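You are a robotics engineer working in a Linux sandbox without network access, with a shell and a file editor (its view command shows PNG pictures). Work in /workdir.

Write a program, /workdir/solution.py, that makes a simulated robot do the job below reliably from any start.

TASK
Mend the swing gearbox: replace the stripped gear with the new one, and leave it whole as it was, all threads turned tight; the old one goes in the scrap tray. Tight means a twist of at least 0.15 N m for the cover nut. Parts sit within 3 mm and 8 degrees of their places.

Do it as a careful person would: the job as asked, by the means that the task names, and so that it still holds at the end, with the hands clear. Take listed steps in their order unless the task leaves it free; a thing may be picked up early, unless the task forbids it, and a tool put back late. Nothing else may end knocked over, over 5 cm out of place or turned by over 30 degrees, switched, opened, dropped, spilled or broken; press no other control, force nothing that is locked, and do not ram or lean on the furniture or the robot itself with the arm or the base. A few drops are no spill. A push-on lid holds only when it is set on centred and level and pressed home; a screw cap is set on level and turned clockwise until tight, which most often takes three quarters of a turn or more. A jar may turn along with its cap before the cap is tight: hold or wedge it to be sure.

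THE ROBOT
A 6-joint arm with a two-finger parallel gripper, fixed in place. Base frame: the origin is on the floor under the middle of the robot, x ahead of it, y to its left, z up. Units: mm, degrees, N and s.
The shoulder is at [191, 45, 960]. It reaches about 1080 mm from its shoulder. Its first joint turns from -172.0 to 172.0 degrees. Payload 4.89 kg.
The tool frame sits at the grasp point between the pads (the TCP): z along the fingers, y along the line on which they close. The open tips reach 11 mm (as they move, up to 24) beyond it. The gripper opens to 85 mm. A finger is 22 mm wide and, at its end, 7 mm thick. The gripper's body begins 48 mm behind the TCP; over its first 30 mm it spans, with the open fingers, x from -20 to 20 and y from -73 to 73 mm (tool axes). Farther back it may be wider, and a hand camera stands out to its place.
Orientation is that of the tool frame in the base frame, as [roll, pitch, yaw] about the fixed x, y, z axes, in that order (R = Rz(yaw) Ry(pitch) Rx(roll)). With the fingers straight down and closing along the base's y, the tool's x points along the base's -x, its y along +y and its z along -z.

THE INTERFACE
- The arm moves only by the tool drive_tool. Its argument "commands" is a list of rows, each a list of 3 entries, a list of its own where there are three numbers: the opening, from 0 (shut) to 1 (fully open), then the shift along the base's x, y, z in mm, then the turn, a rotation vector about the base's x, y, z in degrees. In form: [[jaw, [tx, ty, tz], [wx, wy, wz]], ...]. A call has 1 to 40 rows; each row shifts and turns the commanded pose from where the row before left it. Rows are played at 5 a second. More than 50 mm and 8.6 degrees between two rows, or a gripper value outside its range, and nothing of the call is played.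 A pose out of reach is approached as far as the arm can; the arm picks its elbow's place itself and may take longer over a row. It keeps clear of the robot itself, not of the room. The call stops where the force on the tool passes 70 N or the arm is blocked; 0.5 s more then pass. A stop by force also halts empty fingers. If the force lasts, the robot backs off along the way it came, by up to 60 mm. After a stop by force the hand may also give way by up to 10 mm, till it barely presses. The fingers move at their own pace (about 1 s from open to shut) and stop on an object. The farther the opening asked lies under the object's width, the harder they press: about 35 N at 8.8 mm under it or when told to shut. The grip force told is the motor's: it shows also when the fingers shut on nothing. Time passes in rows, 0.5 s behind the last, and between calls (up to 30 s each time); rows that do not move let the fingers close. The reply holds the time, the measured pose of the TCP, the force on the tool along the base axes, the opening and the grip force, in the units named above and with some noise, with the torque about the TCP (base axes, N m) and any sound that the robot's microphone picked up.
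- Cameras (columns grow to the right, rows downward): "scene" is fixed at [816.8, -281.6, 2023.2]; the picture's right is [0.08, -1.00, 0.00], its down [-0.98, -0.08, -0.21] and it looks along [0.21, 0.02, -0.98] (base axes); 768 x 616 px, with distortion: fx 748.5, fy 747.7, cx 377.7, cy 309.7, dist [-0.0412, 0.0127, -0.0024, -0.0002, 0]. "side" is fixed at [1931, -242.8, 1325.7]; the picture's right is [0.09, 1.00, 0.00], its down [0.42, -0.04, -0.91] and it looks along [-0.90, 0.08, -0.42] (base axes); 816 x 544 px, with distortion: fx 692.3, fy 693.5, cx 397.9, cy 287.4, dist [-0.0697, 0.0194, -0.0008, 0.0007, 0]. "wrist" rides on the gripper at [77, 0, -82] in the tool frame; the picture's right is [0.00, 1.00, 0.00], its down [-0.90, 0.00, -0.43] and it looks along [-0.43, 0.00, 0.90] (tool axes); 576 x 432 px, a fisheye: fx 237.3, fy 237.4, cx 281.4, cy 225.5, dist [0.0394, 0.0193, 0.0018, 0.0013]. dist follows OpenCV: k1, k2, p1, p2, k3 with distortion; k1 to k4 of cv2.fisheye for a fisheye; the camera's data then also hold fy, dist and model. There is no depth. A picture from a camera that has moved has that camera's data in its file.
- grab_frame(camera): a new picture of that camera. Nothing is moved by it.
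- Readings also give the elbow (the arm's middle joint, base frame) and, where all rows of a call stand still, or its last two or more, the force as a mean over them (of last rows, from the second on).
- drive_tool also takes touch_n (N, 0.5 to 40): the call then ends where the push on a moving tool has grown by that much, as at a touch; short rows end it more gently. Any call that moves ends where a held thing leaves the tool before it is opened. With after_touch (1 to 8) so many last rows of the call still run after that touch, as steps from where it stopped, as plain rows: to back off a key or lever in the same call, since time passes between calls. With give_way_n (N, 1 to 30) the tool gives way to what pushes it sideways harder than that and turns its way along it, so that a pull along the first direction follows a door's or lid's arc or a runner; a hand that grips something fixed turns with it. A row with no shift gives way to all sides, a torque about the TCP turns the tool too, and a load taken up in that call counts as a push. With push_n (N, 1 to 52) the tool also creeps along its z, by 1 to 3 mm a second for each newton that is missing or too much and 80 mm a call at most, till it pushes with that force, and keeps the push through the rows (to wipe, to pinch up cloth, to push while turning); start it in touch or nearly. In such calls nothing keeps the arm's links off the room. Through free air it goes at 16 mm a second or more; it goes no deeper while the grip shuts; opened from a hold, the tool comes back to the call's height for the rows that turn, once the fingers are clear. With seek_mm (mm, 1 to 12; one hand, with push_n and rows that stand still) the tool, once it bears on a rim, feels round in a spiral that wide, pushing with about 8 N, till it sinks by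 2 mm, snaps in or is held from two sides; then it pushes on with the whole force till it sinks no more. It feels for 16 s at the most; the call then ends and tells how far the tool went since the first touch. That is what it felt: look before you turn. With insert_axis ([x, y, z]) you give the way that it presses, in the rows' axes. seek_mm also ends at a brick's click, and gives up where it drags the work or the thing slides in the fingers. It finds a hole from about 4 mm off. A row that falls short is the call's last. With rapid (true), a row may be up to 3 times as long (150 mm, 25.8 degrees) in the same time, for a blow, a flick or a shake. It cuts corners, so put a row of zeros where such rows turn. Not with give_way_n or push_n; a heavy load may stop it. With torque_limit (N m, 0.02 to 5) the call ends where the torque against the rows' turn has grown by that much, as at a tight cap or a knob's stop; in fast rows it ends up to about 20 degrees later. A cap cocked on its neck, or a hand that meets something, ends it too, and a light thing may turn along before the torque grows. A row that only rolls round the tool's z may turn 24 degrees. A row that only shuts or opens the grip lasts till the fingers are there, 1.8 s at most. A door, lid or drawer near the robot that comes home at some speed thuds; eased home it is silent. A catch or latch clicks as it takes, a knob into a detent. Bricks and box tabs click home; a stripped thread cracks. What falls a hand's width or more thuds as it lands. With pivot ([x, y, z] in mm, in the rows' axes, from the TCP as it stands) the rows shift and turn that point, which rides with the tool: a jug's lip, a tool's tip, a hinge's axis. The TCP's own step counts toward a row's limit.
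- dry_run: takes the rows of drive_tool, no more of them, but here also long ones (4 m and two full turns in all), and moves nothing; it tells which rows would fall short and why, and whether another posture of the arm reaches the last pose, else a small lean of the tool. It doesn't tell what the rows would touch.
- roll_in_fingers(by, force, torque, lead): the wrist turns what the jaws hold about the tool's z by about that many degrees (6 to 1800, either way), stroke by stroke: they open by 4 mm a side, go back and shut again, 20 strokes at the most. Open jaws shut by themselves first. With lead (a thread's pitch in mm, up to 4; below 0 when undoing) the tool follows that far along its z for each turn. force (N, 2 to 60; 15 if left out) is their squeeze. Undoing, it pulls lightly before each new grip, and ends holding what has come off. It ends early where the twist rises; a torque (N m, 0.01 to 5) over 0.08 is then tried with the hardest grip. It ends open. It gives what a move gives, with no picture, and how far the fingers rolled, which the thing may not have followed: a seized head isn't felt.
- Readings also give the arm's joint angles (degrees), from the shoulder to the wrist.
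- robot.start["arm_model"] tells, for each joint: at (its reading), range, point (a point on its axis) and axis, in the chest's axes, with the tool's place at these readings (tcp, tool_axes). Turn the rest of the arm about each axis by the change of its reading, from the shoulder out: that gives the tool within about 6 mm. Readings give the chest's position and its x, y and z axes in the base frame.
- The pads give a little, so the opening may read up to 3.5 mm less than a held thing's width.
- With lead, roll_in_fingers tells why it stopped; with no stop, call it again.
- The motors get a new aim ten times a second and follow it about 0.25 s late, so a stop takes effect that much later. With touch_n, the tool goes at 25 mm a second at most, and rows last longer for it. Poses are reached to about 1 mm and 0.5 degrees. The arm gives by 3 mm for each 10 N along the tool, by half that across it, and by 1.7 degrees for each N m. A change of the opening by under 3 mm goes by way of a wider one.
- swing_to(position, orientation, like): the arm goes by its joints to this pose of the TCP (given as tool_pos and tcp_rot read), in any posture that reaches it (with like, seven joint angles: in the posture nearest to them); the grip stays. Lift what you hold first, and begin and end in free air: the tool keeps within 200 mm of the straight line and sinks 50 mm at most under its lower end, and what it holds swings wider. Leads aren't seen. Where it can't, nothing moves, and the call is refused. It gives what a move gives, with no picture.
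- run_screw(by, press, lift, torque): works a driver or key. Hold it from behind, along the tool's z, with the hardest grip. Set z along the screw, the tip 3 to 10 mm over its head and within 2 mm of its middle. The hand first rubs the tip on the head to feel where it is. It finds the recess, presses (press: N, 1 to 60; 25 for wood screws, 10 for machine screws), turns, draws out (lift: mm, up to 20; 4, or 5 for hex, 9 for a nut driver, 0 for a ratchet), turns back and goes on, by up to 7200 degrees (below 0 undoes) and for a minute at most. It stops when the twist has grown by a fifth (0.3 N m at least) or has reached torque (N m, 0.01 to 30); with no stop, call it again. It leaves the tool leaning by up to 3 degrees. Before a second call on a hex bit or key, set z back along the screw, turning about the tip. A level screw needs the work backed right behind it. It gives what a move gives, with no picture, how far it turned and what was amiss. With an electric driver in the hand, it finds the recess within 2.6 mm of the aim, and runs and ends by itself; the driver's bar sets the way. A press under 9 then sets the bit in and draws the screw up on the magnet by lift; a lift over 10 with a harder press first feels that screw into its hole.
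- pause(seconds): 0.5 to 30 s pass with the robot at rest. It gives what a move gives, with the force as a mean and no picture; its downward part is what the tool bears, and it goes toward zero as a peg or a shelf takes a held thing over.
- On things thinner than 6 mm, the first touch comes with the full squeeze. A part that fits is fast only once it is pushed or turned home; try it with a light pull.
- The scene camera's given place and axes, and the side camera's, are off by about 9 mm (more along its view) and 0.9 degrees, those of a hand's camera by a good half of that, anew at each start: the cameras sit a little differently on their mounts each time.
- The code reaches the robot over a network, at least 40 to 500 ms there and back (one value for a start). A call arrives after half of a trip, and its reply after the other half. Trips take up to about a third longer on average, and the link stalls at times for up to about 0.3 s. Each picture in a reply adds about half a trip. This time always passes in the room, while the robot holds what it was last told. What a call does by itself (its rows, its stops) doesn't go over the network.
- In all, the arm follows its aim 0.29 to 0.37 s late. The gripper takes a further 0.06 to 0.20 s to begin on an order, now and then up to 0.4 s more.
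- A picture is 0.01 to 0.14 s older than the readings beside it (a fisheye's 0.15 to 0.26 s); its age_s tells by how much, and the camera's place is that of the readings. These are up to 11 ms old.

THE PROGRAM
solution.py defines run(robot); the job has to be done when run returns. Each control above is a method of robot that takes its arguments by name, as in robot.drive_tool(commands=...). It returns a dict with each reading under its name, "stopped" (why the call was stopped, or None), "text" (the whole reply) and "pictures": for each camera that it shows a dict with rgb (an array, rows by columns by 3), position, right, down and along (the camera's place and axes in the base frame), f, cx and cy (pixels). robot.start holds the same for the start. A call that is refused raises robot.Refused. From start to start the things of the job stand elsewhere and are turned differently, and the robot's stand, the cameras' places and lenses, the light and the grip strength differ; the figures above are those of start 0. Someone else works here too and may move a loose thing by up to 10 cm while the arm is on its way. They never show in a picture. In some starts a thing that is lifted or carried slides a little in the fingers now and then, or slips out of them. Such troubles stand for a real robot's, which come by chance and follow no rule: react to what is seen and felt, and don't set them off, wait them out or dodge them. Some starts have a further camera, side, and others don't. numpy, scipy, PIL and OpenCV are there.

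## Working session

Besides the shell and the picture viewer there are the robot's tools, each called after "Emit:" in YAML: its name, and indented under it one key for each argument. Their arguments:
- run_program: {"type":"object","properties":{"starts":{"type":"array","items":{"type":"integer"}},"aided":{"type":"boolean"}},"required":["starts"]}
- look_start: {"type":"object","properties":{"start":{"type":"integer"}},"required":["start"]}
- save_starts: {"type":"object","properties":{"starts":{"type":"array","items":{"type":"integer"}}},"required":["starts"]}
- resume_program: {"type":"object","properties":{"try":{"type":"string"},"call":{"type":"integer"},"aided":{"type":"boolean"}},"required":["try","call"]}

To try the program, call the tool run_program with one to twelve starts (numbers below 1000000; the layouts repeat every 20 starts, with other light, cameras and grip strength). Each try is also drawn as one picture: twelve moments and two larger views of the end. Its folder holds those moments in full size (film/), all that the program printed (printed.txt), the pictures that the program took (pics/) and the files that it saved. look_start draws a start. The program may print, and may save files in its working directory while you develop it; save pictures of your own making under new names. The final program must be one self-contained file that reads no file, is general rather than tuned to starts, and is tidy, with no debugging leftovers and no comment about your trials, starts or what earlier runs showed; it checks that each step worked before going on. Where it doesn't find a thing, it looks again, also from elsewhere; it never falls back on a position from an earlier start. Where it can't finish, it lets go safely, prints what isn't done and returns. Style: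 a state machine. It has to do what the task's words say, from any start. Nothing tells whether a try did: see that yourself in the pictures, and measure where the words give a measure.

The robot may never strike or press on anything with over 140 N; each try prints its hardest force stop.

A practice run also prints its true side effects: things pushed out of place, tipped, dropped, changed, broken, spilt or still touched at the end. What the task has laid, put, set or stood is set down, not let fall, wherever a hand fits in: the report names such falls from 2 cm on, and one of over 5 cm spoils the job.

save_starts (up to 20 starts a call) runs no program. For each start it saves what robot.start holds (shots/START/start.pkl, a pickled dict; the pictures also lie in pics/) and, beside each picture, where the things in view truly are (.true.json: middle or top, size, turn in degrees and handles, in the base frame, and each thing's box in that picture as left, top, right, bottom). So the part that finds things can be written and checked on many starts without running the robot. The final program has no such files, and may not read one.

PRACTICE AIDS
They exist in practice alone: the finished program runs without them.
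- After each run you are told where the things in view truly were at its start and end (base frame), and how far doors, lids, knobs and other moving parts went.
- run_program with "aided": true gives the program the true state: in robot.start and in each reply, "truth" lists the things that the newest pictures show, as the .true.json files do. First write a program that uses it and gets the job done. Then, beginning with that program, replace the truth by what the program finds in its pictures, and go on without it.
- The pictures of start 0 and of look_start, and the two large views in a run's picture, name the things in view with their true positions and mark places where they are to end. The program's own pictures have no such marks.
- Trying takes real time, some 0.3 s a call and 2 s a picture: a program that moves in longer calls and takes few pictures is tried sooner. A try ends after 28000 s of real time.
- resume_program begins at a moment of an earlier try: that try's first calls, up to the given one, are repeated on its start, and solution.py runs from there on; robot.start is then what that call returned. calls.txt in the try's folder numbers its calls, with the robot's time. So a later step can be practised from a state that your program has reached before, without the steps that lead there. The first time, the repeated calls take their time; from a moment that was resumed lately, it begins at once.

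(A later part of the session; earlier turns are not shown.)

```bash
cd /workdir; ls; ls src w; cat src/a_geometry.py src/b_parts.py
```

```text
pics
runs
shots
solution.py
src
start0
w
src:
a_geometry.py
b_parts.py
c_vision.py

w:
ba.py
ba0.py
c.png
cal.py
cal2.py
cam.py
card.png
chk.py
col.py
crops.py
dims.py
ds.py
e1.py
e10.py
e11.py
e2.py
e3.py
e4.py
e5.py
e6.py
e7.py
e8.py
e9.py
fits.pkl
lib.py
m.png
m2.png
mont.py
mounts.pkl
mounts2.pkl
o1.py
probe.py
scenes0.png
scenes1.png
shape.py
t1.py
t2.py
t3.py
t4.py
t4.txt
t5.py
t6.py
tab.py
wser.py
"""Mends the swing gearbox: takes it apart, swaps the stripped gear and rebuilds it.

Units are mm, degrees and N. A pose is a 4 x 4 matrix in the base frame. A part's own frame
lies in the middle of its foot, z up. The gearbox's frame lies on the bench under the knob,
with x towards the cover nut.
"""
import itertools
from dataclasses import dataclass

import cv2
import numpy as np
from scipy.optimize import least_squares
from scipy.spatial.transform import Rotation

UP = np.array([0.0, 0.0, 1.0])


# ---------------------------------------------------------------- geometry

def shift(x=0.0, y=0.0, z=0.0):
    pose = np.eye(4)
    pose[:3, 3] = x, y, z
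    return pose


def turn(x=0.0, y=0.0, z=0.0):
    """The pose turned by this rotation vector."""
    pose = np.eye(4)
    pose[:3, :3] = cv2.Rodrigues(np.radians([x, y, z]))[0]
    return pose


def turn_of(pose):
    return Rotation.from_matrix(pose[:3, :3]).as_rotvec(degrees=True)


def inverse(pose):
    return np.linalg.inv(pose)


def apply(pose, points):
    return np.asarray(points, float) @ pose[:3, :3].T + pose[:3, 3]


def at(pose, position):
    """The same attitude at another position."""
    pose = pose.copy()
    pose[:3, 3] = position
    return pose


def wrap(angle):
    return (angle + 180) % 360 - 180


def yaw_of(pose):
    return np.degrees(np.arctan2(pose[1, 0], pose[0, 0]))


def tilt_of(pose):
    return np.degrees(np.arccos(np.clip(pose[2, 2], -1, 1)))


def unit(vectors):
    return vectors / (np.linalg.norm(vectors, axis=-1, keepdims=True) + 1e-12)


def grid(*axes):
    return np.stack(np.meshgrid(*axes, indexing='ij'), -1).reshape(-1, len(axes)).astype(float)


def span(half, step):
    return np.arange(-(half // step), half // step + 1) * float(step)


def apart(a, b):
    """The level distance between two poses."""
    return np.linalg.norm(a[:2, 3] - b[:2, 3])


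class Shape:
    """A solid of drums (radius, bottom, top) on its z axis and of boxes (low corner, high
    corner), with the mouths of its holes (x, radius, z, facing up 1 or down -1)."""

    def __init__(self, drums=(), boxes=(), holes=(), spacing=1.5):
        self.drums, self.holes = drums, holes
        self.boxes = [np.array(box, float) for box in boxes]
        self.spacing = spacing
        lines = [self.ring(0, r, z) for r, *ends in drums for z in ends]
        for box in self.boxes:
            corners = grid(*box.T)
            lines += [self.line(a, b) for a, b in itertools.combinations(corners, 2)
                      if np.count_nonzero(a - b) == 1]
        self.wire = np.vstack(lines)
        low, high = self.wire[:, :3].min(0), self.wire[:, :3].max(0)
        self.middle = (low + high) / 2
        self.radius = np.linalg.norm(self.wire[:, :3] - self.middle, axis=1).max()
        self.height = high[2]

    def ring(self, x, radius, z):
        a = np.linspace(0, 2 * np.pi, max(16, int(6.3 * radius / self.spacing)), endpoint=False)
        return np.c_[x + radius * np.cos(a), radius * np.sin(a), 0 * a + z, -np.sin(a), np.cos(a), 0 * a]

    def line(self, a, b):
        count = max(1, int(np.linalg.norm(b - a) / self.spacing))
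        points = a + (np.arange(count)[:, None] + 0.5) / count * (b - a)
        return np.c_[points, np.tile(unit(b - a), (count, 1))]

    def hides(self, pose, points, eye):
        """Which of the points the solid covers or holds, seen from the eye."""
        local = inverse(pose)
        points = apply(local, points)
        way = apply(local, eye) - points + 1e-7
        hidden = np.zeros(len(points), bool)
        for low, high in self.boxes:
            a, b = (low + 0.15 - points) / way, (high - 0.15 - points) / way
            hidden |= np.minimum(a, b).max(1).clip(0) < np.maximum(a, b).min(1).clip(max=1)
        level = (way[:, :2] ** 2).sum(1)
        nearest = -(way * points)[:, :2].sum(1) / level
        for radius, bottom, top in self.drums:
            inside = ((points[:, :2] ** 2).sum(1) - (radius - 0.1) ** 2) / level
            chord = np.sqrt((nearest ** 2 - inside).clip(0))
            a, b = (bottom + 0.05 - points[:, 2]) / way[:, 2], (top - 0.05 - points[:, 2]) / way[:, 2]
            hidden |= (np.maximum(np.minimum(a, b), nearest - chord).clip(0)
                       < np.minimum(np.maximum(a, b), nearest + chord).clip(max=1))
        return hidden

    def edges(self, pose, eye):
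        """Points on the edges that the eye sees, and the edges' directions there."""
        x, y, z = apply(inverse(pose), eye)
        lines = [self.wire] + [self.ring(*hole[:3]) for hole in self.holes if (z - hole[2]) * hole[3] > 0]
        for radius, bottom, top in self.drums:
            if np.hypot(x, y) > radius:
                for a in np.arctan2(y, x) + np.array([-1, 1]) * np.arccos(radius / np.hypot(x, y)):
                    foot = radius * np.array([np.cos(a), np.sin(a), 0])
                    lines.append(self.line(foot + UP * bottom, foot + UP * top))
        lines = np.vstack(lines)
        points, ways = apply(pose, lines[:, :3]), lines[:, 3:] @ pose[:3, :3].T
        seen = ~self.hides(pose, points, eye)
        return points[seen], ways[seen]

    def face(self, pose, eye):
        """Points that the eye sees within the solid's outline."""
        middle = apply(pose, self.middle)
        along = unit(middle - eye)
        across = unit(np.cross(along, [0.6, 0.8, 0.0]))
        steps = np.linspace(-1, 1, 15) * self.radius
        points = middle + grid(steps, steps) @ [across, np.cross(along, across)]
        return points[self.hides(pose, eye + (points - eye) * 3, eye)]


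def hand_shape(opening):
    """The fingers, their links and the gripper's body in the tool frame."""
    gap, tip = opening / 2, tip_reach(opening)
    boxes = [[(-36, -45, -150), (36, 45, -72)]]
    for x, inner, outer, back, front in [(11.5, gap, gap + 8.5, tip - 38, tip),
                                         (14, gap + 5, gap + 15, tip - 45, tip - 16),
                                         (20, gap + 1, gap + 32, tip - 62, tip - 42),
                                         (20, 0, 75, -80, tip - 62)]:
        boxes += [[(-x, inner, back), (x, outer, front)], [(-x, -outer, back), (x, -inner, front)]]
    return Shape(boxes=boxes, spacing=7)


def tip_reach(opening):
    """How far the finger tips stand out beyond the tool point."""
    return 23.8 - 12.8 * (opening / 85) ** 2.4


# ---------------------------------------------------------------- the things of the job

@dataclass(eq=False)
class Part:
    name: str
    shape: Shape
    colour: tuple               # ranges of log(red / green), log(green / blue) and log(lightness)
    seat: tuple = (0, 0)        # x and z of its foot in the gearbox's frame
    width: float = 0            # where the fingers hold it
    opening: float = 0          # of the fingers, to come and go
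    tips: float = 0             # height of the finger tips over its foot
    entry: float = 0            # height over its seat from which it can meet anything
    grip_x: float = 0
    is_round: bool = True


def gear_shape():
    return Shape([(21.4, 0, 5.2), (6.8, 5.2, 28.3)], holes=[(0, 3.3, 28.3, 1), (0, 3.3, 0, -1)])


KNOB = Part('knob', Shape([(7.7, 0, 13.5), (9.4, 13.5, 22)]),
            ((0.5, 3), (-0.2, 0.35), (-1.8, 0)), seat=(0, 84), width=20, opening=40, tips=4.5, entry=11)
NUT = Part('cover nut', Shape([(6.8, 0, 16), (11.6, 16, 25.7)], holes=[(0, 3.2, 25.7, 1), (0, 3.2, 0, -1)]),
           ((0, 0.3), (0.35, 2), (-1.4, 0.3)), seat=(69.5, 64), width=24, opening=42, tips=15, entry=9)
COVER = Part('cover', Shape(boxes=[[(-25.8, -28.9, 0), (58.2, 28.9, 16.5)], [(58.2, -9.6, 0), (79.4, 9.6, 4)]],
                            holes=[(0, 5, 16.5, 1), (69.5, 3.6, 4, 1), (69.5, 3.6, 0, -1)], spacing=2),
             ((0.02, 0.14), (0.11, 0.3), (-0.7, 0.3)), seat=(0, 60), width=58, opening=78, tips=6, entry=22,
             grip_x=20, is_round=False)
SPINDLE = Part('clutch spindle', Shape([(7, 0, 8), (13.8, 8, 14.6), (7.6, 14.6, 28.6), (4.4, 28.6, 50.2)]),
               ((-0.12, 0.1), (-0.15, 0.08), (-4, -0.85)), seat=(0, 44), width=9, opening=28, tips=31.5, entry=21)
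OLD_GEAR = Part('stripped gear', gear_shape(),
                ((0.22, 0.6), (0.17, 0.8), (-2, -0.5)), seat=(27.6, 44), width=14, opening=28, tips=13, entry=21)
NEW_GEAR = Part('new gear', gear_shape(),
                ((-0.06, 0.1), (-0.09, 0.07), (-0.55, 0.5)), seat=(27.6, 44), width=14, opening=28, tips=13, entry=21)
TRAY = Part('scrap tray', Shape(boxes=[[(-49, -39, 0), (49, 39, 21)]], spacing=3),
            ((-1, -0.18), (0.08, 0.5), (-2.5, -0.4)), is_round=False)

BOARD = Shape(boxes=[[(-150, -42, 0), (103, 69, 8)]], spacing=4)
GEARBOX = Shape(boxes=[[(-25, -27, 8), (57, 27, 65)], [(57, -11, 8), (82, 11, 60)], [(66, -4, 60), (73, 4, 72)],
                       [(-137, -36, 8), (-47, 62, 97)], [(-180, 6, 44), (-25, 30, 64)], [(86, -36, 8), (98, -24, 22)]],
                spacing=4)
TRAY_FLOOR, BOARD_TOP = 4, 8
BENCH_GUESS = 760


def seat_of(part):
    return shift(part.seat[0], 0, part.seat[1])
```

```bash
cd /workdir; cat src/c_vision.py; cat w/ds.py
```

```text
# ---------------------------------------------------------------- vision

class View:
    """A picture, its camera and the things (shape, pose) known to block its sight."""

    def __init__(self, picture, mount=np.zeros(6), blinds=()):
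        self.rgb = np.ascontiguousarray(picture['rgb'], np.uint8)
        self.soft = cv2.GaussianBlur(self.rgb.astype(np.float32), (0, 0), 0.7)
        self.focal = np.array([picture['f'], picture.get('fy', picture['f'])])
        self.centre = np.array([picture['cx'], picture['cy']])
        self.fisheye = picture.get('model') == 'fisheye'
        self.lens = np.array(picture.get('dist', np.zeros(5)), float)
        left, _, right = np.linalg.svd(np.array([picture['right'], picture['down'], picture['along']]).T)
        self.stated = shift(*picture['position'])
        self.stated[:3, :3] = left @ right
        self.blinds = list(blinds)
        self.remount(mount)

    def remount(self, mount):
        """Corrects the stated camera pose by a shift and a turn in the camera's own axes."""
        self.pose = self.stated @ shift(*mount[:3]) @ turn(*mount[3:])
        self.eye = self.pose[:3, 3]

    def project(self, points):
        local = (points - self.eye) @ self.pose[:3, :3]
        k = self.lens
        if self.fisheye:
            off = np.hypot(local[..., 0], local[..., 1]) + 1e-9
            angle = np.arctan2(off, local[..., 2])
            a = angle ** 2
            bent = local[..., :2] * (angle * (1 + a * (k[0] + a * (k[1] + a * (k[2] + a * k[3])))) / off)[..., None]
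        else:
            flat = (local[..., :2] / local[..., 2:].clip(1e-3)).clip(-1.5, 1.5)
            a = (flat ** 2).sum(-1, keepdims=True)
            skew = np.array([k[3], k[2]])
            bent = flat * (1 + a * (k[0] + a * (k[1] + a * k[4])) + 2 * (flat @ skew)[..., None]) + a * skew
        return bent * self.focal + self.centre

    def sees(self, points):
        pixels = self.project(points)
        seen = ((pixels > 3) & (pixels < np.array(self.rgb.shape[1::-1]) - 4)).all(1)
        if self.fisheye:
            seen &= np.linalg.norm(pixels - self.centre, axis=1) < 1.12 * self.focal[0]
        for shape, pose in self.blinds:
            seen &= ~shape.hides(pose, points, self.eye)
        return seen

    def nearest_edges(self, pixels, normals, reach):
        """How far along each normal the clearest colour step lies, and its strength."""
        steps = span(reach + 1, 0.5)
        where = (pixels[:, None] + steps[:, None] * normals[:, None]).astype(np.float32)
        colours = cv2.remap(self.soft, where[..., 0], where[..., 1], cv2.INTER_CUBIC)
        slope = np.linalg.norm(colours[:, 2:] - colours[:, :-2], axis=2)
        before, here, after, steps = slope[:, :-2], slope[:, 1:-1], slope[:, 2:], steps[2:-2]
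        peaks = np.where((here >= before) & (here > after), np.sqrt(here) * np.exp(-0.5 * (steps / reach) ** 2), 0)
        best = np.arange(len(pixels)), peaks.argmax(1)
        bend = np.minimum(before[best] - 2 * here[best] + after[best], -1e-6)
        return steps[best[1]] + (0.25 * (before[best] - after[best]) / bend).clip(-1, 1), here[best] * (peaks[best] > 0)


class Plan:
    """A view redrawn on a level square around a centre, for matching parts against."""

    def __init__(self, view, centre, half, pitch=1.0):
        self.view, self.centre, self.pitch = view, np.array(centre, float), pitch
        self.axis = span(half, pitch)
        count = len(self.axis)
        self.points = self.centre + grid(self.axis, self.axis, [0])
        pixels = view.project(self.points).reshape(count, count, 2).astype(np.float32)
        self.rgb = cv2.remap(view.soft, pixels[..., 0], pixels[..., 1], cv2.INTER_LINEAR)
        coarse = self.points.reshape(count, count, 3)[1::3, 1::3]
        seen = view.sees(coarse.reshape(-1, 3)).reshape(coarse.shape[:2]).astype(np.uint8)
        self.seen = cv2.resize(seen, (count, count), interpolation=cv2.INTER_NEAREST) > 0
        self.seen[[0, -1]] = self.seen[:, [0, -1]] = False
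        self.hues = self.read_hues()
        self.grain = self.read_grain()
        self.matches = {}

    def read_hues(self):
        """Colour ratios and lightness, measured against the light grey of the bench."""
        sample = self.view.soft[::6, ::6].reshape(-1, 3) + 6
        greyish = sample[(sample.min(1) > 0.7 * sample.max(1)) & (sample.min(1) > 40)]
        white = np.full(3, 200.0)
        if len(greyish) > 50:
            level = greyish.sum(1)
            white = np.median(greyish[level >= np.percentile(level, 70)], axis=0)
        ratio = (self.rgb + 6) / white.astype(np.float32)
        red, green, blue = np.log(ratio).transpose(2, 0, 1)
        return np.stack([red - green, green - blue, np.log(ratio.mean(2))], -1)

    def read_grain(self):
        """The direction of the edge at each cell, its angle doubled, as a complex number."""
        smooth = cv2.GaussianBlur(np.sqrt(self.rgb + 6), (0, 0), 0.9)
        along_x, along_y = np.gradient(smooth, axis=(0, 1))
        grain = ((along_x + 1j * along_y) ** 2).sum(2)
        energy = cv2.GaussianBlur((along_x ** 2 + along_y ** 2).sum(2), (0, 0), 1.5)
        grain = grain / (0.5 * np.abs(grain) + 0.5 * energy + 0.012) * self.seen
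        return grain.astype(np.complex64)

    def match(self, part):
        """How well each cell has the part's colour, from 0 to 1."""
        if part not in self.matches:
            low, high = np.array(part.colour, np.float32).T
            beyond = np.maximum(low - self.hues, self.hues - high).clip(0) / np.float32([0.04, 0.04, 0.2])
            self.matches[part] = np.exp(-0.5 * (beyond ** 2).sum(2)) * self.seen
        return self.matches[part]

    def flatten(self, points):
        eye = self.view.eye
        return eye[:2] + (points[..., :2] - eye[:2]) * (eye[2] - self.centre[2]) / (eye[2] - points[..., 2:])

    def cells(self, points):
        index = np.rint((self.flatten(points) - self.centre[:2] - self.axis[0]) / self.pitch).astype(np.int32)
        index = index.clip(0, len(self.axis) - 1)
        return index[..., 0], index[..., 1]

    def mean(self, values, cells, least=0.6):
        """Means over the cells in sight. Where few of them are, the mean fades."""
        return values.sum(-1) / np.maximum(self.seen[cells].sum(-1), least * values.shape[-1] + 1e-6)

    def judge(self, part, pose, shifts=np.zeros((1, 3))):
        """For each shift of the pose, how well the part's edges and its colour show there."""
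        points, ways = part.shape.edges(pose, self.view.eye)
        way = unit(self.flatten(points + 0.1 * ways) - self.flatten(points)) @ [1, 1j]
        cells = self.cells(points + shifts[:, None])
        edges = self.mean(-(self.grain[cells] * way.conj() ** 2).real, cells)
        cells = self.cells(part.shape.face(pose, self.view.eye) + shifts[:, None])
        return edges + 0.5 * np.minimum(self.mean(self.match(part)[cells], cells) / 0.7, 1) - 0.5

    def best_shift(self, part, pose, shifts):
        scores = self.judge(part, pose, shifts)
        return scores.max(), shift(*shifts[scores.argmax()]) @ pose

    def search(self, part, attitudes, count=4):
        """The likeliest poses of the part in the square. An attitude is a pose of it whose
        height holds and whose place on the level is open."""
        size = int(0.8 * part.shape.radius / self.pitch) | 1
        colour = cv2.blur(self.match(part), (size, size))
        relief = cv2.blur(np.abs(self.grain), (2 * size + 1, 2 * size + 1))
        found = []
        for attitude in attitudes:
            middle = apply(attitude, part.shape.middle)
            for x, y in grid(*[span(self.axis[-1], 36)] * 2):
                tile = np.r_[self.centre[:2] + (x, y), middle[2]]
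                shifts = grid(span(18, 2), span(18, 2), [0])
                cells = self.cells(tile + shifts)
                promise = np.minimum(colour[cells], 0.6) * (relief[cells] > 0.15)
                shifts = shifts[promise > min(0.5, 0.5 * part.shape.radius / 50)]
                if len(shifts):
                    found.append(self.best_shift(part, shift(*(tile - middle)) @ attitude, shifts))
        found.sort(key=lambda item: -item[0])
        return [pose for _, pose in found[:count]]


def refine(views, members, pose, leeway, axes=None, reaches=(4, 3, 2, 1.5, 1.5)):
    """Fits a pose to the edges in the views. Members (shape, place) ride on the pose. Leeway
    tells how far it may plausibly shift along and turn about the axes."""
    frame = at(np.eye(4) if axes is None else axes, pose[:3, 3])
    leeway = np.array(leeway, float)
    free = np.flatnonzero(leeway)
    change = np.zeros(6)

    def motion(step):
        return frame @ shift(*step[:3]) @ turn(*step[3:]) @ inverse(frame)

    for reach in reaches:
        normal, target = np.diag(leeway[free] ** -2), -change[free] / leeway[free] ** 2
        now = motion(change)
        placed = [(shape, now @ pose @ place) for shape, place in members]
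        nudges = [motion(change + 0.01 * np.eye(6)[k]) @ inverse(now) for k in free]
        for view in views:
            points, ways = (np.vstack(a) for a in zip(*(shape.edges(p, view.eye) for shape, p in placed)))
            seen = view.sees(points)
            for shape, p in placed:
                seen &= ~shape.hides(p, points, view.eye)
            if seen.sum() < 10:
                continue
            points, ways = points[seen], ways[seen]
            pixels = view.project(points)
            across = unit(view.project(points + 0.1 * ways) - pixels)[:, ::-1] * (1, -1)
            offset, strength = view.nearest_edges(pixels, across, reach)
            slopes = np.array([((view.project(apply(n, points)) - pixels) * across).sum(1) / 0.01 for n in nudges])
            weighted = slopes * 0.3 * np.minimum(strength / 15, 1) / (1 + (2 * offset / reach) ** 2)
            normal, target = normal + weighted @ slopes.T, target + weighted @ offset
        change[free] += np.linalg.solve(normal, target)
    return motion(change) @ pose


def fit(plan, part, guess, leeway, axes=None):
    """The part's pose near a guess, and how well the picture bears it out."""
    pose = refine([plan.view], [(part.shape, np.eye(4))], guess, leeway, axes)
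    return plan.judge(part, pose)[0], pose


def spot_gearbox(view, centre, half, pitch):
    """The best match for the closed gearbox: a red knob on a cream cover, beside a brass nut."""
    plan = Plan(view, centre + UP * 105, half, pitch)
    red = plan.match(KNOB)
    spots = cv2.GaussianBlur(red, (0, 0), 5 / pitch) - 2 * cv2.GaussianBlur(red, (0, 0), 16 / pitch)
    spots[spots < cv2.dilate(spots, np.ones((9, 9)))] = 0
    shifts = grid(span(4, 2), span(4, 2), [0])
    best = 0, None
    for index in np.argsort(-spots.ravel())[:8]:
        for yaw in range(0, 360, 8) if spots.flat[index] > 0.05 else ():
            pose = shift(*plan.points[index, :2], centre[2]) @ turn(z=yaw)
            scores = sum(plan.judge(part, pose @ seat_of(part), shifts) for part in (KNOB, COVER, NUT)) / 3
            if scores.max() > best[0]:
                best = scores.max(), shift(*shifts[scores.argmax()]) @ pose
    return best


def calibrate(views, centre):
    """How the hand camera sits on its mount, from details that several views share."""
    features = []
    for view in views:
        plan = Plan(view, centre, 260)
        grey = plan.rgb.mean(2).astype(np.uint8)
        keys, codes = cv2.SIFT_create(1500, contrastThreshold=0.012).detectAndCompute(
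            grey, cv2.erode(plan.seen.astype(np.uint8), np.ones((15, 15))))
        small = [k for k, key in enumerate(keys) if key.size < 12]
        if len(small) > 10:
            points = centre + [(keys[k].pt[1] - 260, keys[k].pt[0] - 260, 0) for k in small]
            features.append((view, points, unit(points - view.eye) @ view.pose[:3, :3], codes[small]))
    pairs = []
    for (one, points, rays, codes), (other, points2, rays2, codes2) in itertools.combinations(features, 2):
        if np.linalg.norm(one.eye - other.eye) > 25:
            pairs += [(one.stated, rays[a.queryIdx], other.stated, rays2[a.trainIdx])
                      for a, b in cv2.BFMatcher().knnMatch(codes, codes2, k=2)
                      if a.distance < 0.75 * b.distance and np.linalg.norm(points[a.queryIdx] - points2[a.trainIdx]) < 70]
    if len(pairs) < 100:
        return None
    cameras, rays, cameras2, rays2 = (np.array(column) for column in zip(*pairs))

    def misses(mount):
        """By how many pixels the two rays of each pair fail to meet."""
        correction = shift(*mount[:3]) @ turn(*mount[3:])
        a, b = cameras @ correction, cameras2 @ correction
        ray_a, ray_b = np.einsum('nij,nj->ni', a[:, :3, :3], rays), np.einsum('nij,nj->ni', b[:, :3, :3], rays2)
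        base = (b - a)[:, :3, 3]
        plane_a, plane_b = np.cross(base, ray_a), np.cross(base, ray_b)
        return views[0].focal[0] * (plane_a * ray_b).sum(1) / np.sqrt((plane_a ** 2 + plane_b ** 2).sum(1))

    mount = np.zeros(6)
    for scale in (4, 1.2, 0.4):
        mount = least_squares(misses, mount, loss='cauchy', f_scale=scale).x
    return mount if (np.abs(misses(mount)) < 0.6).mean() > 0.4 else None


def measure_gearbox(views, guess):
    """The gearbox's pose from all views, and how well they bear it out."""
    parts = KNOB, COVER, NUT
    plans = [Plan(view, apply(guess, (30, 0, 80)), 140) for view in views]
    pose = guess
    for half, step in ((20, 4), (4, 1.5)):
        shifts = grid(span(half, step), span(half, step), span(2 * half, step))
        scores = sum(plan.judge(part, pose @ seat_of(part), shifts) for plan in plans for part in parts)
        pose = shift(*shifts[scores.argmax()]) @ pose
    pose = refine(views, [(part.shape, seat_of(part)) for part in parts], pose, (5, 5, 5, 0, 0, 8),
                  reaches=(7, 5, 4, 3, 2, 1.5, 1.5))
    return np.mean([plan.judge(part, pose @ seat_of(part)) for plan in plans for part in parts]), pose
import sys,glob,pickle,os,time
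src=''.join(open(f).read() for f in sorted(glob.glob('/workdir/src/*.py')))
exec(compile(src,'all','exec'))
np.set_printoptions(suppress=True,precision=2,linewidth=220)
load=lambda f:pickle.load(open(f,'rb'))
Mo=load('/workdir/w/mounts2.pkl')
TN={KNOB:'swing knob',NUT:'cover nut',COVER:'gearbox cover',SPINDLE:'clutch spindle',OLD_GEAR:'stripped gear',NEW_GEAR:'new gear',TRAY:'scrap tray'}
SH={KNOB:'knob',NUT:'nut',COVER:'cover',SPINDLE:'spindle',OLD_GEAR:'old',NEW_GEAR:'new'}
def snaps(st,pat): return sorted(glob.glob(f'/workdir/runs/01[34]_start{st}/snap_*{pat}.pkl'))
def view(f,st):
    d=load(f); T=np.eye(4); T[:3,:3]=d['R']; T[:3,3]=d['p']
    v=View(d['pic'],Mo[st],[(hand_shape(d['opening']),T)]); v.tool=T; v.d=d; return v
def true(d,part,dz=-.8):
    t=d['truth'].get(TN[part])
    if t is None: return None
    T=shift(*t['centre'][:2],t['foot_top_z'][0]+dz)@turn(z=t['yaw'])
    return T@shift(-26.7) if part is COVER else T
def overlay(v,items,centre,h=60,sc=4):
    q0=np.round(v.project(np.array(centre,float))).astype(int)-h
    im=cv2.warpAffine(v.rgb,np.array([[sc,0,-q0[0]*sc],[0,sc,-q0[1]*sc]],float),(2*h*sc,2*h*sc),flags=cv2.INTER_CUBIC)
    for sh,T in items:
        P,_=sh.edges(T,v.eye); P=P[v.sees(P)]
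        for q in (v.project(P)-q0)*sc: cv2.circle(im,tuple(np.round(q*4).astype(int)),4,(0,255,0),-1,cv2.LINE_AA,2)
    return im
def mont(ims,cols,out='/workdir/w/m.png'):
    ims=list(ims)
    while len(ims)%cols: ims.append(ims[0]*0)
    cv2.imwrite(out,np.vstack([np.hstack(ims[i:i+cols]) for i in range(0,len(ims),cols)])[...,::-1])
```

```bash
cd /workdir; cat w/probe.py
```

```text
import numpy as np, cv2, pickle
from scipy.spatial.transform import Rotation as Rot
np.set_printoptions(suppress=True,precision=1,linewidth=200)
UP=np.array([0,0,1.])
def turn(axis,deg): return Rot.from_euler(axis,deg,degrees=True).as_matrix()
def down(h,lean=0,roll=0): return turn('z',h)@np.diag([1.,-1,-1])@turn('y',lean)@turn('x',roll)
def wrap(a): return (a+180)%360-180
def heading(R): return np.degrees(np.arctan2(R[1,1],R[0,1]))+90
def posture(p,R):
    w=p-242*R[:,2]-[60,0,960]; r=np.hypot(*w[:2])
    j1=np.arctan2(w[1],w[0])-np.arcsin(134/r); er=np.array([np.cos(j1),np.sin(j1),0]); et=np.cross(UP,er)
    a=np.cross(R[:,2],et); a/=np.linalg.norm(a)
    return np.degrees(j1), wrap(np.degrees(j1)+180-heading(R)), 817-np.linalg.norm(w-134*et-100*a)
class Arm:
    def __init__(s,robot):
        s.r=robot; s.truth={}; s.take(robot.start); s.jaw=1; s.n=0; s.f=open('log.txt','w'); s.K=np.zeros(3); s.A=np.eye(3); s.yaw=0
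    def take(s,rep):
        if 'tool_pos' in rep:
            s.last=rep; s.p=np.array(rep['tool_pos'],float); s.R=turn('xyz',rep['tcp_rot'])
        tr=rep.get('truth',[])
        if isinstance(tr,dict): tr=tr.get('things',[])
        if 'pictures' in rep and rep['pictures']: s.seen=[t['name'] for t in tr]
        for t in tr: s.truth[t['name']]=t
        return rep
    def drive(s,rows,tag='',**k):
        rep=s.take(s.r.drive_tool(commands=rows,**k)); s.log(tag); return rep
    def move(s,p,R=None,jaw=None,step=35,hold=0,tag='',**k):
        R=s.R if R is None else R
        if jaw is not None: s.jaw=min(1,jaw/85)
        a,b=posture(s.p,s.R),posture(p,R); sw=(b[0]-a[0])-(b[1]-a[1])
        rest=Rot.from_matrix(turn('z',-sw)@R@s.R.T).as_rotvec(degrees=True)
        n=int(max(1,np.ceil(np.linalg.norm(p-s.p)/step),np.ceil((abs(sw)+np.linalg.norm(rest))/8.3)))
        Rs=[turn('z',sw*i/n)@Rot.from_rotvec(rest*i/n,degrees=True).as_matrix() for i in range(n+1)]
        rows=[[s.jaw,((p-s.p)/n).tolist(),Rot.from_matrix(Rs[i+1]@Rs[i].T).as_rotvec(degrees=True).tolist()] for i in range(n)]+[[s.jaw,[0,0,0],[0,0,0]]]*hold
        for i in range(0,len(rows),40):
            rep=s.drive(rows[i:i+40],tag,**k)
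            if rep['stopped']: break
        return rep
    def grip(s,mm):
        s.jaw=min(1,mm/85); return s.drive([[s.jaw,[0,0,0],[0,0,0]]],'grip')
    def snap(s,name):
        rep=s.take(s.r.grab_frame(camera='wrist')); s.n+=1
        pickle.dump(dict(pic=rep['pictures']['wrist'],p=s.p,R=s.R,truth=dict(s.truth),seen=s.seen,opening=s.last['opening']),open(f'snap_{s.n:03d}_{name}.pkl','wb'))
        print('SNAP',s.n,name,file=s.f)
        for n in NAMES.values():
            t=s.truth.get(n)
            if t and n in s.seen: print('      ',n,s.G(t['centre']),'yaw',t['yaw']-s.yaw,'tilt',t['tilt'],t['foot_top_z'],file=s.f)
        s.f.flush()
    def log(s,tag):
        rep=s.last
        extra=[l for l in rep['text'].split('\n') if l.split(':')[0] not in ('time','tool_pos','tcp_rot','force','wrist_torque','opening','grasp_force','joint angles','elbow','chest position','chest axes',"joints allow a turn about the tool's z of")]
        print(tag,'t',rep.get('time'),'p',s.G(s.p),'h',round(wrap(heading(s.R)-s.yaw),1),'F',rep.get('force'),'op',rep.get('opening'),rep.get('grasp_force'),'j',rep['joint angles'][0],rep['joint angles'][-1],np.array(posture(s.p,s.R)),[e[:200] for e in extra],file=s.f); s.f.flush()
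    def W(s,u,v,z): return s.K+s.A@np.array([u,v,z],float)
    def G(s,p): return s.A.T@(np.array(p)-s.K)
NAMES=dict(knob='swing knob',nut='cover nut',cover='gearbox cover',spindle='clutch spindle',old='stripped gear',new='new gear',tray='scrap tray')
# seat u, seat z, TCP over foot, width, opening, height
P=dict(knob=(0,844,28,20,42,23),nut=(69.5,824,38,24,44,26),cover=(20,820,26.5,58,80,17),spindle=(0,804,56,9,30,51),old=(27.6,804,40,14,30,29),new=(27.6,804,40,14,30,29))
class Lost(Exception): pass
def run(robot):
    a=Arm(robot)
    try: job(a,robot)
    except Lost as e:
        print('LOST',e,a.last['time']); a.snap('lost'); a.move(np.r_[a.p[:2],930],hold=8); a.snap('lost')
        a.move(a.W(20,-30,960),down(a.yaw+180),jaw=85,hold=2); a.snap('lost')
        t=a.truth[NAMES[str(e).split()[0]]]; print(a.G(t['centre']),t['tilt'],t['foot_top_z'])
def job(a,robot):
    t=a.truth['swing knob']; c=a.truth['gearbox cover']; a.yaw=c['yaw']; a.A=turn('z',a.yaw)
    a.K=np.mean([np.r_[t['centre'][:2],0],np.r_[c['centre'][:2],0]-a.A[:,0]*26.7,np.r_[a.truth['cover nut']['centre'][:2],0]-a.A[:,0]*69.5],0)
    H=down(a.yaw+180)
    a.move(a.W(20,-30,a.p[2]-40),H)
    for h,rx,ry,p in [(180,0,0,(20,-30,1000)),(180,20,0,(30,0,915)),(135,0,-20,(20,0,925)),(90,0,0,(20,-30,960)),(180,-20,0,(30,0,915)),(225,0,20,(20,0,915)),(270,0,0,(20,10,915)),(180,0,0,(30,0,900))]:
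        a.move(a.W(*p),down(a.yaw+h,ry,rx),hold=2); a.snap('cal')
    def at(k):
        t=a.truth[NAMES[k]]; p=np.r_[t['centre'][:2],t['foot_top_z'][0]]
        if k=='cover': p=p-turn('z',t['yaw'])[:,0]*6.7
        return p
    spots={}
    def spot(k):
        best=None
        for u in range(-135,150,5):
            for v in list(range(-130,-89,5))+([115,120,125] if u<-30 and k!='cover' else []):
                p=a.W(u,v,760)
                if k=='cover' and (u<-10 or v>-108): continue
                if posture(p+UP*140,H)[2]<5: continue
                pts=[p] if k!='cover' else [p+a.A[:,0]*x for x in (-25,0,35)]
                d=1e9
                for n,r in [('new',25),('tray',62)]:
                    d=min([d]+[np.linalg.norm((q-at(n))[:2])-r for q in pts])
                for n in ('insulating tape',): d=min([d]+[np.linalg.norm((q-a.truth[n]['centre'])[:2])-40 for q in pts])
                for n,s in spots.items():
                    for x in ((-25,0,35) if n=='cover' else (0,)): d=min([d]+[np.linalg.norm((q-s-a.A[:,0]*x)[:2])-(36 if n=='cover' else 14) for q in pts])
                sc=min(d,55 if k=='cover' else 38)*10-np.hypot(u,abs(v)-105)*.2
                if best is None or sc>best[0]: best=(sc,p)
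        if best is None: best=(0,a.W(150,60,760))
        return best[1]
    for k in ('cover','spindle','nut','knob'): spots[k]=spot(k)
    def tool(p,h=None):
        for lean in range(0,40,4):
            if lean==0 and posture(p+UP*100,H if h is None else down(h))[2]>3: return H if h is None else down(h)
            R=down(np.degrees(np.arctan2(p[1],p[0]-60))+180,-lean)
            if lean and posture(p+UP*100,R)[2]>3: return R
    def check(k,tag):
        if a.last['opening']<P[k][3]-5: raise Lost(k+' '+tag)
    def inhand(k,tag):
        a.snap(k+'_'+tag); t=a.truth[NAMES[k]]
        e=a.R.T@(at(k)-a.p)-[0,0,P[k][2]]
        if np.abs(e).max()>2 or t['tilt']>1: print(k,tag,'in hand',e,'tilt',t['tilt'],a.last['time'])
        check(k,tag)
    def fetch(k,seated):
        for i in range(4):
            p=at(k)+UP*P[k][2]; R=H if seated else tool(p,a.truth[NAMES[k]]['yaw']+180 if k=='cover' else None)
            a.move(np.r_[p[:2],905],R,jaw=P[k][4],hold=2,tag='over'); a.snap(k+'_over')
            q=at(k)+UP*P[k][2]
            if np.linalg.norm(p-q)>2: print(k,'moved (over)',a.G(p),a.G(q),a.last['time']); continue
            if not seated:
                a.move(p+UP*30,R,hold=2,tag='near'); a.snap(k+'_near'); q=at(k)+UP*P[k][2]
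                if np.linalg.norm(p-q)>2: print(k,'moved (near)',a.G(p),a.G(q),a.last['time']); a.move(np.r_[p[:2],905]); continue
            a.move(p+UP*12,R,step=15); a.move(p,R,step=4,touch_n=8,tag='down'); a.grip(0); a.snap(k+'_grip'); check(k,'grip'); break
        if seated and k=='nut':
            for i in range(6):
                a.take(robot.roll_in_fingers(by=-1800,force=30,lead=-1)); a.log('roll')
                if a.last['stopped']: break
            a.jaw=0; a.grip(0); a.snap('nut_off')
        if seated: a.move(a.p+UP*12,step=2,tag='pull')
        a.move(np.r_[a.p[:2],905],step=15,hold=2,tag='lift'); inhand(k,'lifted')
    def aim(k,foot):
        off=a.R.T@(at(k)-a.p); Rp=a.R
        return off
    def park(k):
        foot=spots[k] if k!='old' else at('tray')+UP*4
        R=tool(foot+UP*P[k][2])
        if k=='old':
            a.move(np.r_[foot[:2],905],R,step=25,hold=2,tag='carry'); inhand(k,'carried')
            f2=at('tray')+UP*4
            if np.linalg.norm(f2-foot)>2: print('tray moved',a.G(foot),a.G(f2),a.last['time'])
            foot=f2; R=tool(foot+UP*P[k][2])
        p=foot-R@[0,0,P[k][2]]
        a.move(np.r_[p[:2],905],R,step=25,tag='carry'); a.move(p+UP*18,R,step=15,hold=2,tag='lower'); inhand(k,'lowered')
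        a.move(p-UP*6,R,step=2,touch_n=3,tag='set'); a.grip(P[k][4]); a.move(a.p+UP*35,step=12,hold=2); a.snap(k+'_parked')
        t=a.truth[NAMES[k]]
        if t['tilt']>2: raise Lost(k+' parked')
        a.move(np.r_[a.p[:2],905])
    def fit(k):
        foot=a.W(P[k][0],0,P[k][1]); t=a.truth[NAMES[k]]
        R=turn('z',wrap(a.yaw+180-heading(a.R)))@a.R
        if k=='cover': R=turn('z',wrap(a.yaw-t['yaw']))@a.R
        if R[2,2]>-.999: off=a.R.T@(at(k)-a.p)
        else: off=np.array([0,0,P[k][2]]); R=H if k!='cover' else R
        p=foot-R@off
        a.move(np.r_[p[:2],905],R,step=25,hold=2,tag='carry'); inhand(k,'carried')
        e=a.R.T@(at(k)-a.p)
        if np.linalg.norm(e-off)>2: p=foot-R@e
        up=dict(new=24,spindle=22,cover=27,nut=14,knob=17)[k]
        a.move(p+UP*up,R,step=10,hold=2,tag='lower'); inhand(k,'above')
        a.move(p-UP*2,R,step=1.5,touch_n=3,tag='insert')
        if a.p[2]>p[2]+(2.5 if k!='nut' else 7):
            for i in range(2):
                a.drive([[0,[0,0,0],[0,0,0]]]*3,'seek',push_n=10,seek_mm=4,insert_axis=[0,0,-1])
                if a.p[2]<p[2]+(2.5 if k!='nut' else 7): break
        a.snap(k+'_in')
        if k=='nut':
            a.drive([[0,[0,0,0],[0,0,-20]]]*6,'start',push_n=5,torque_limit=.15)
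            for i in range(5):
                a.take(robot.roll_in_fingers(by=1800,force=25,lead=1,torque=.25)); a.log('roll')
                if a.last['stopped']: break
        if k=='knob':
            for i in range(10):
                a.drive([[0,[0,0,-1],[0,0,0]]]+[[0,[0,0,0],[0,0,0]]]*2,'push')
                if a.last['force'][2]>25: break
            a.snap('knob_pushed')
            for i in range(10):
                a.drive([[0,[0,0,.7],[0,0,0]]]+[[0,[0,0,0],[0,0,0]]]*3,'ease')
                if a.last['mean force'][2]<-1.5: break
            a.move(a.p-UP*8,step=1,touch_n=15,tag='press')
        a.grip(P[k][4]); a.move(np.r_[a.p[:2],905],step=15); a.move(a.W(P[k][0]+20,0,905),H,hold=2); a.snap(k+'_fitted')
        e=at(k)-foot
        if np.linalg.norm(e)>2: raise Lost(f'{k} not seated {e}')
    for k in ('knob','nut','cover','spindle','old'): fetch(k,True); park(k)
    a.move(a.W(30,0,905),H,hold=2); a.snap('empty')
    for k in ('new','spindle','cover','nut','knob'): fetch(k,False); fit(k)
    a.move(a.W(20,-30,1000),H,jaw=85,hold=2); a.snap('end'); print('done',a.last['time'])
```

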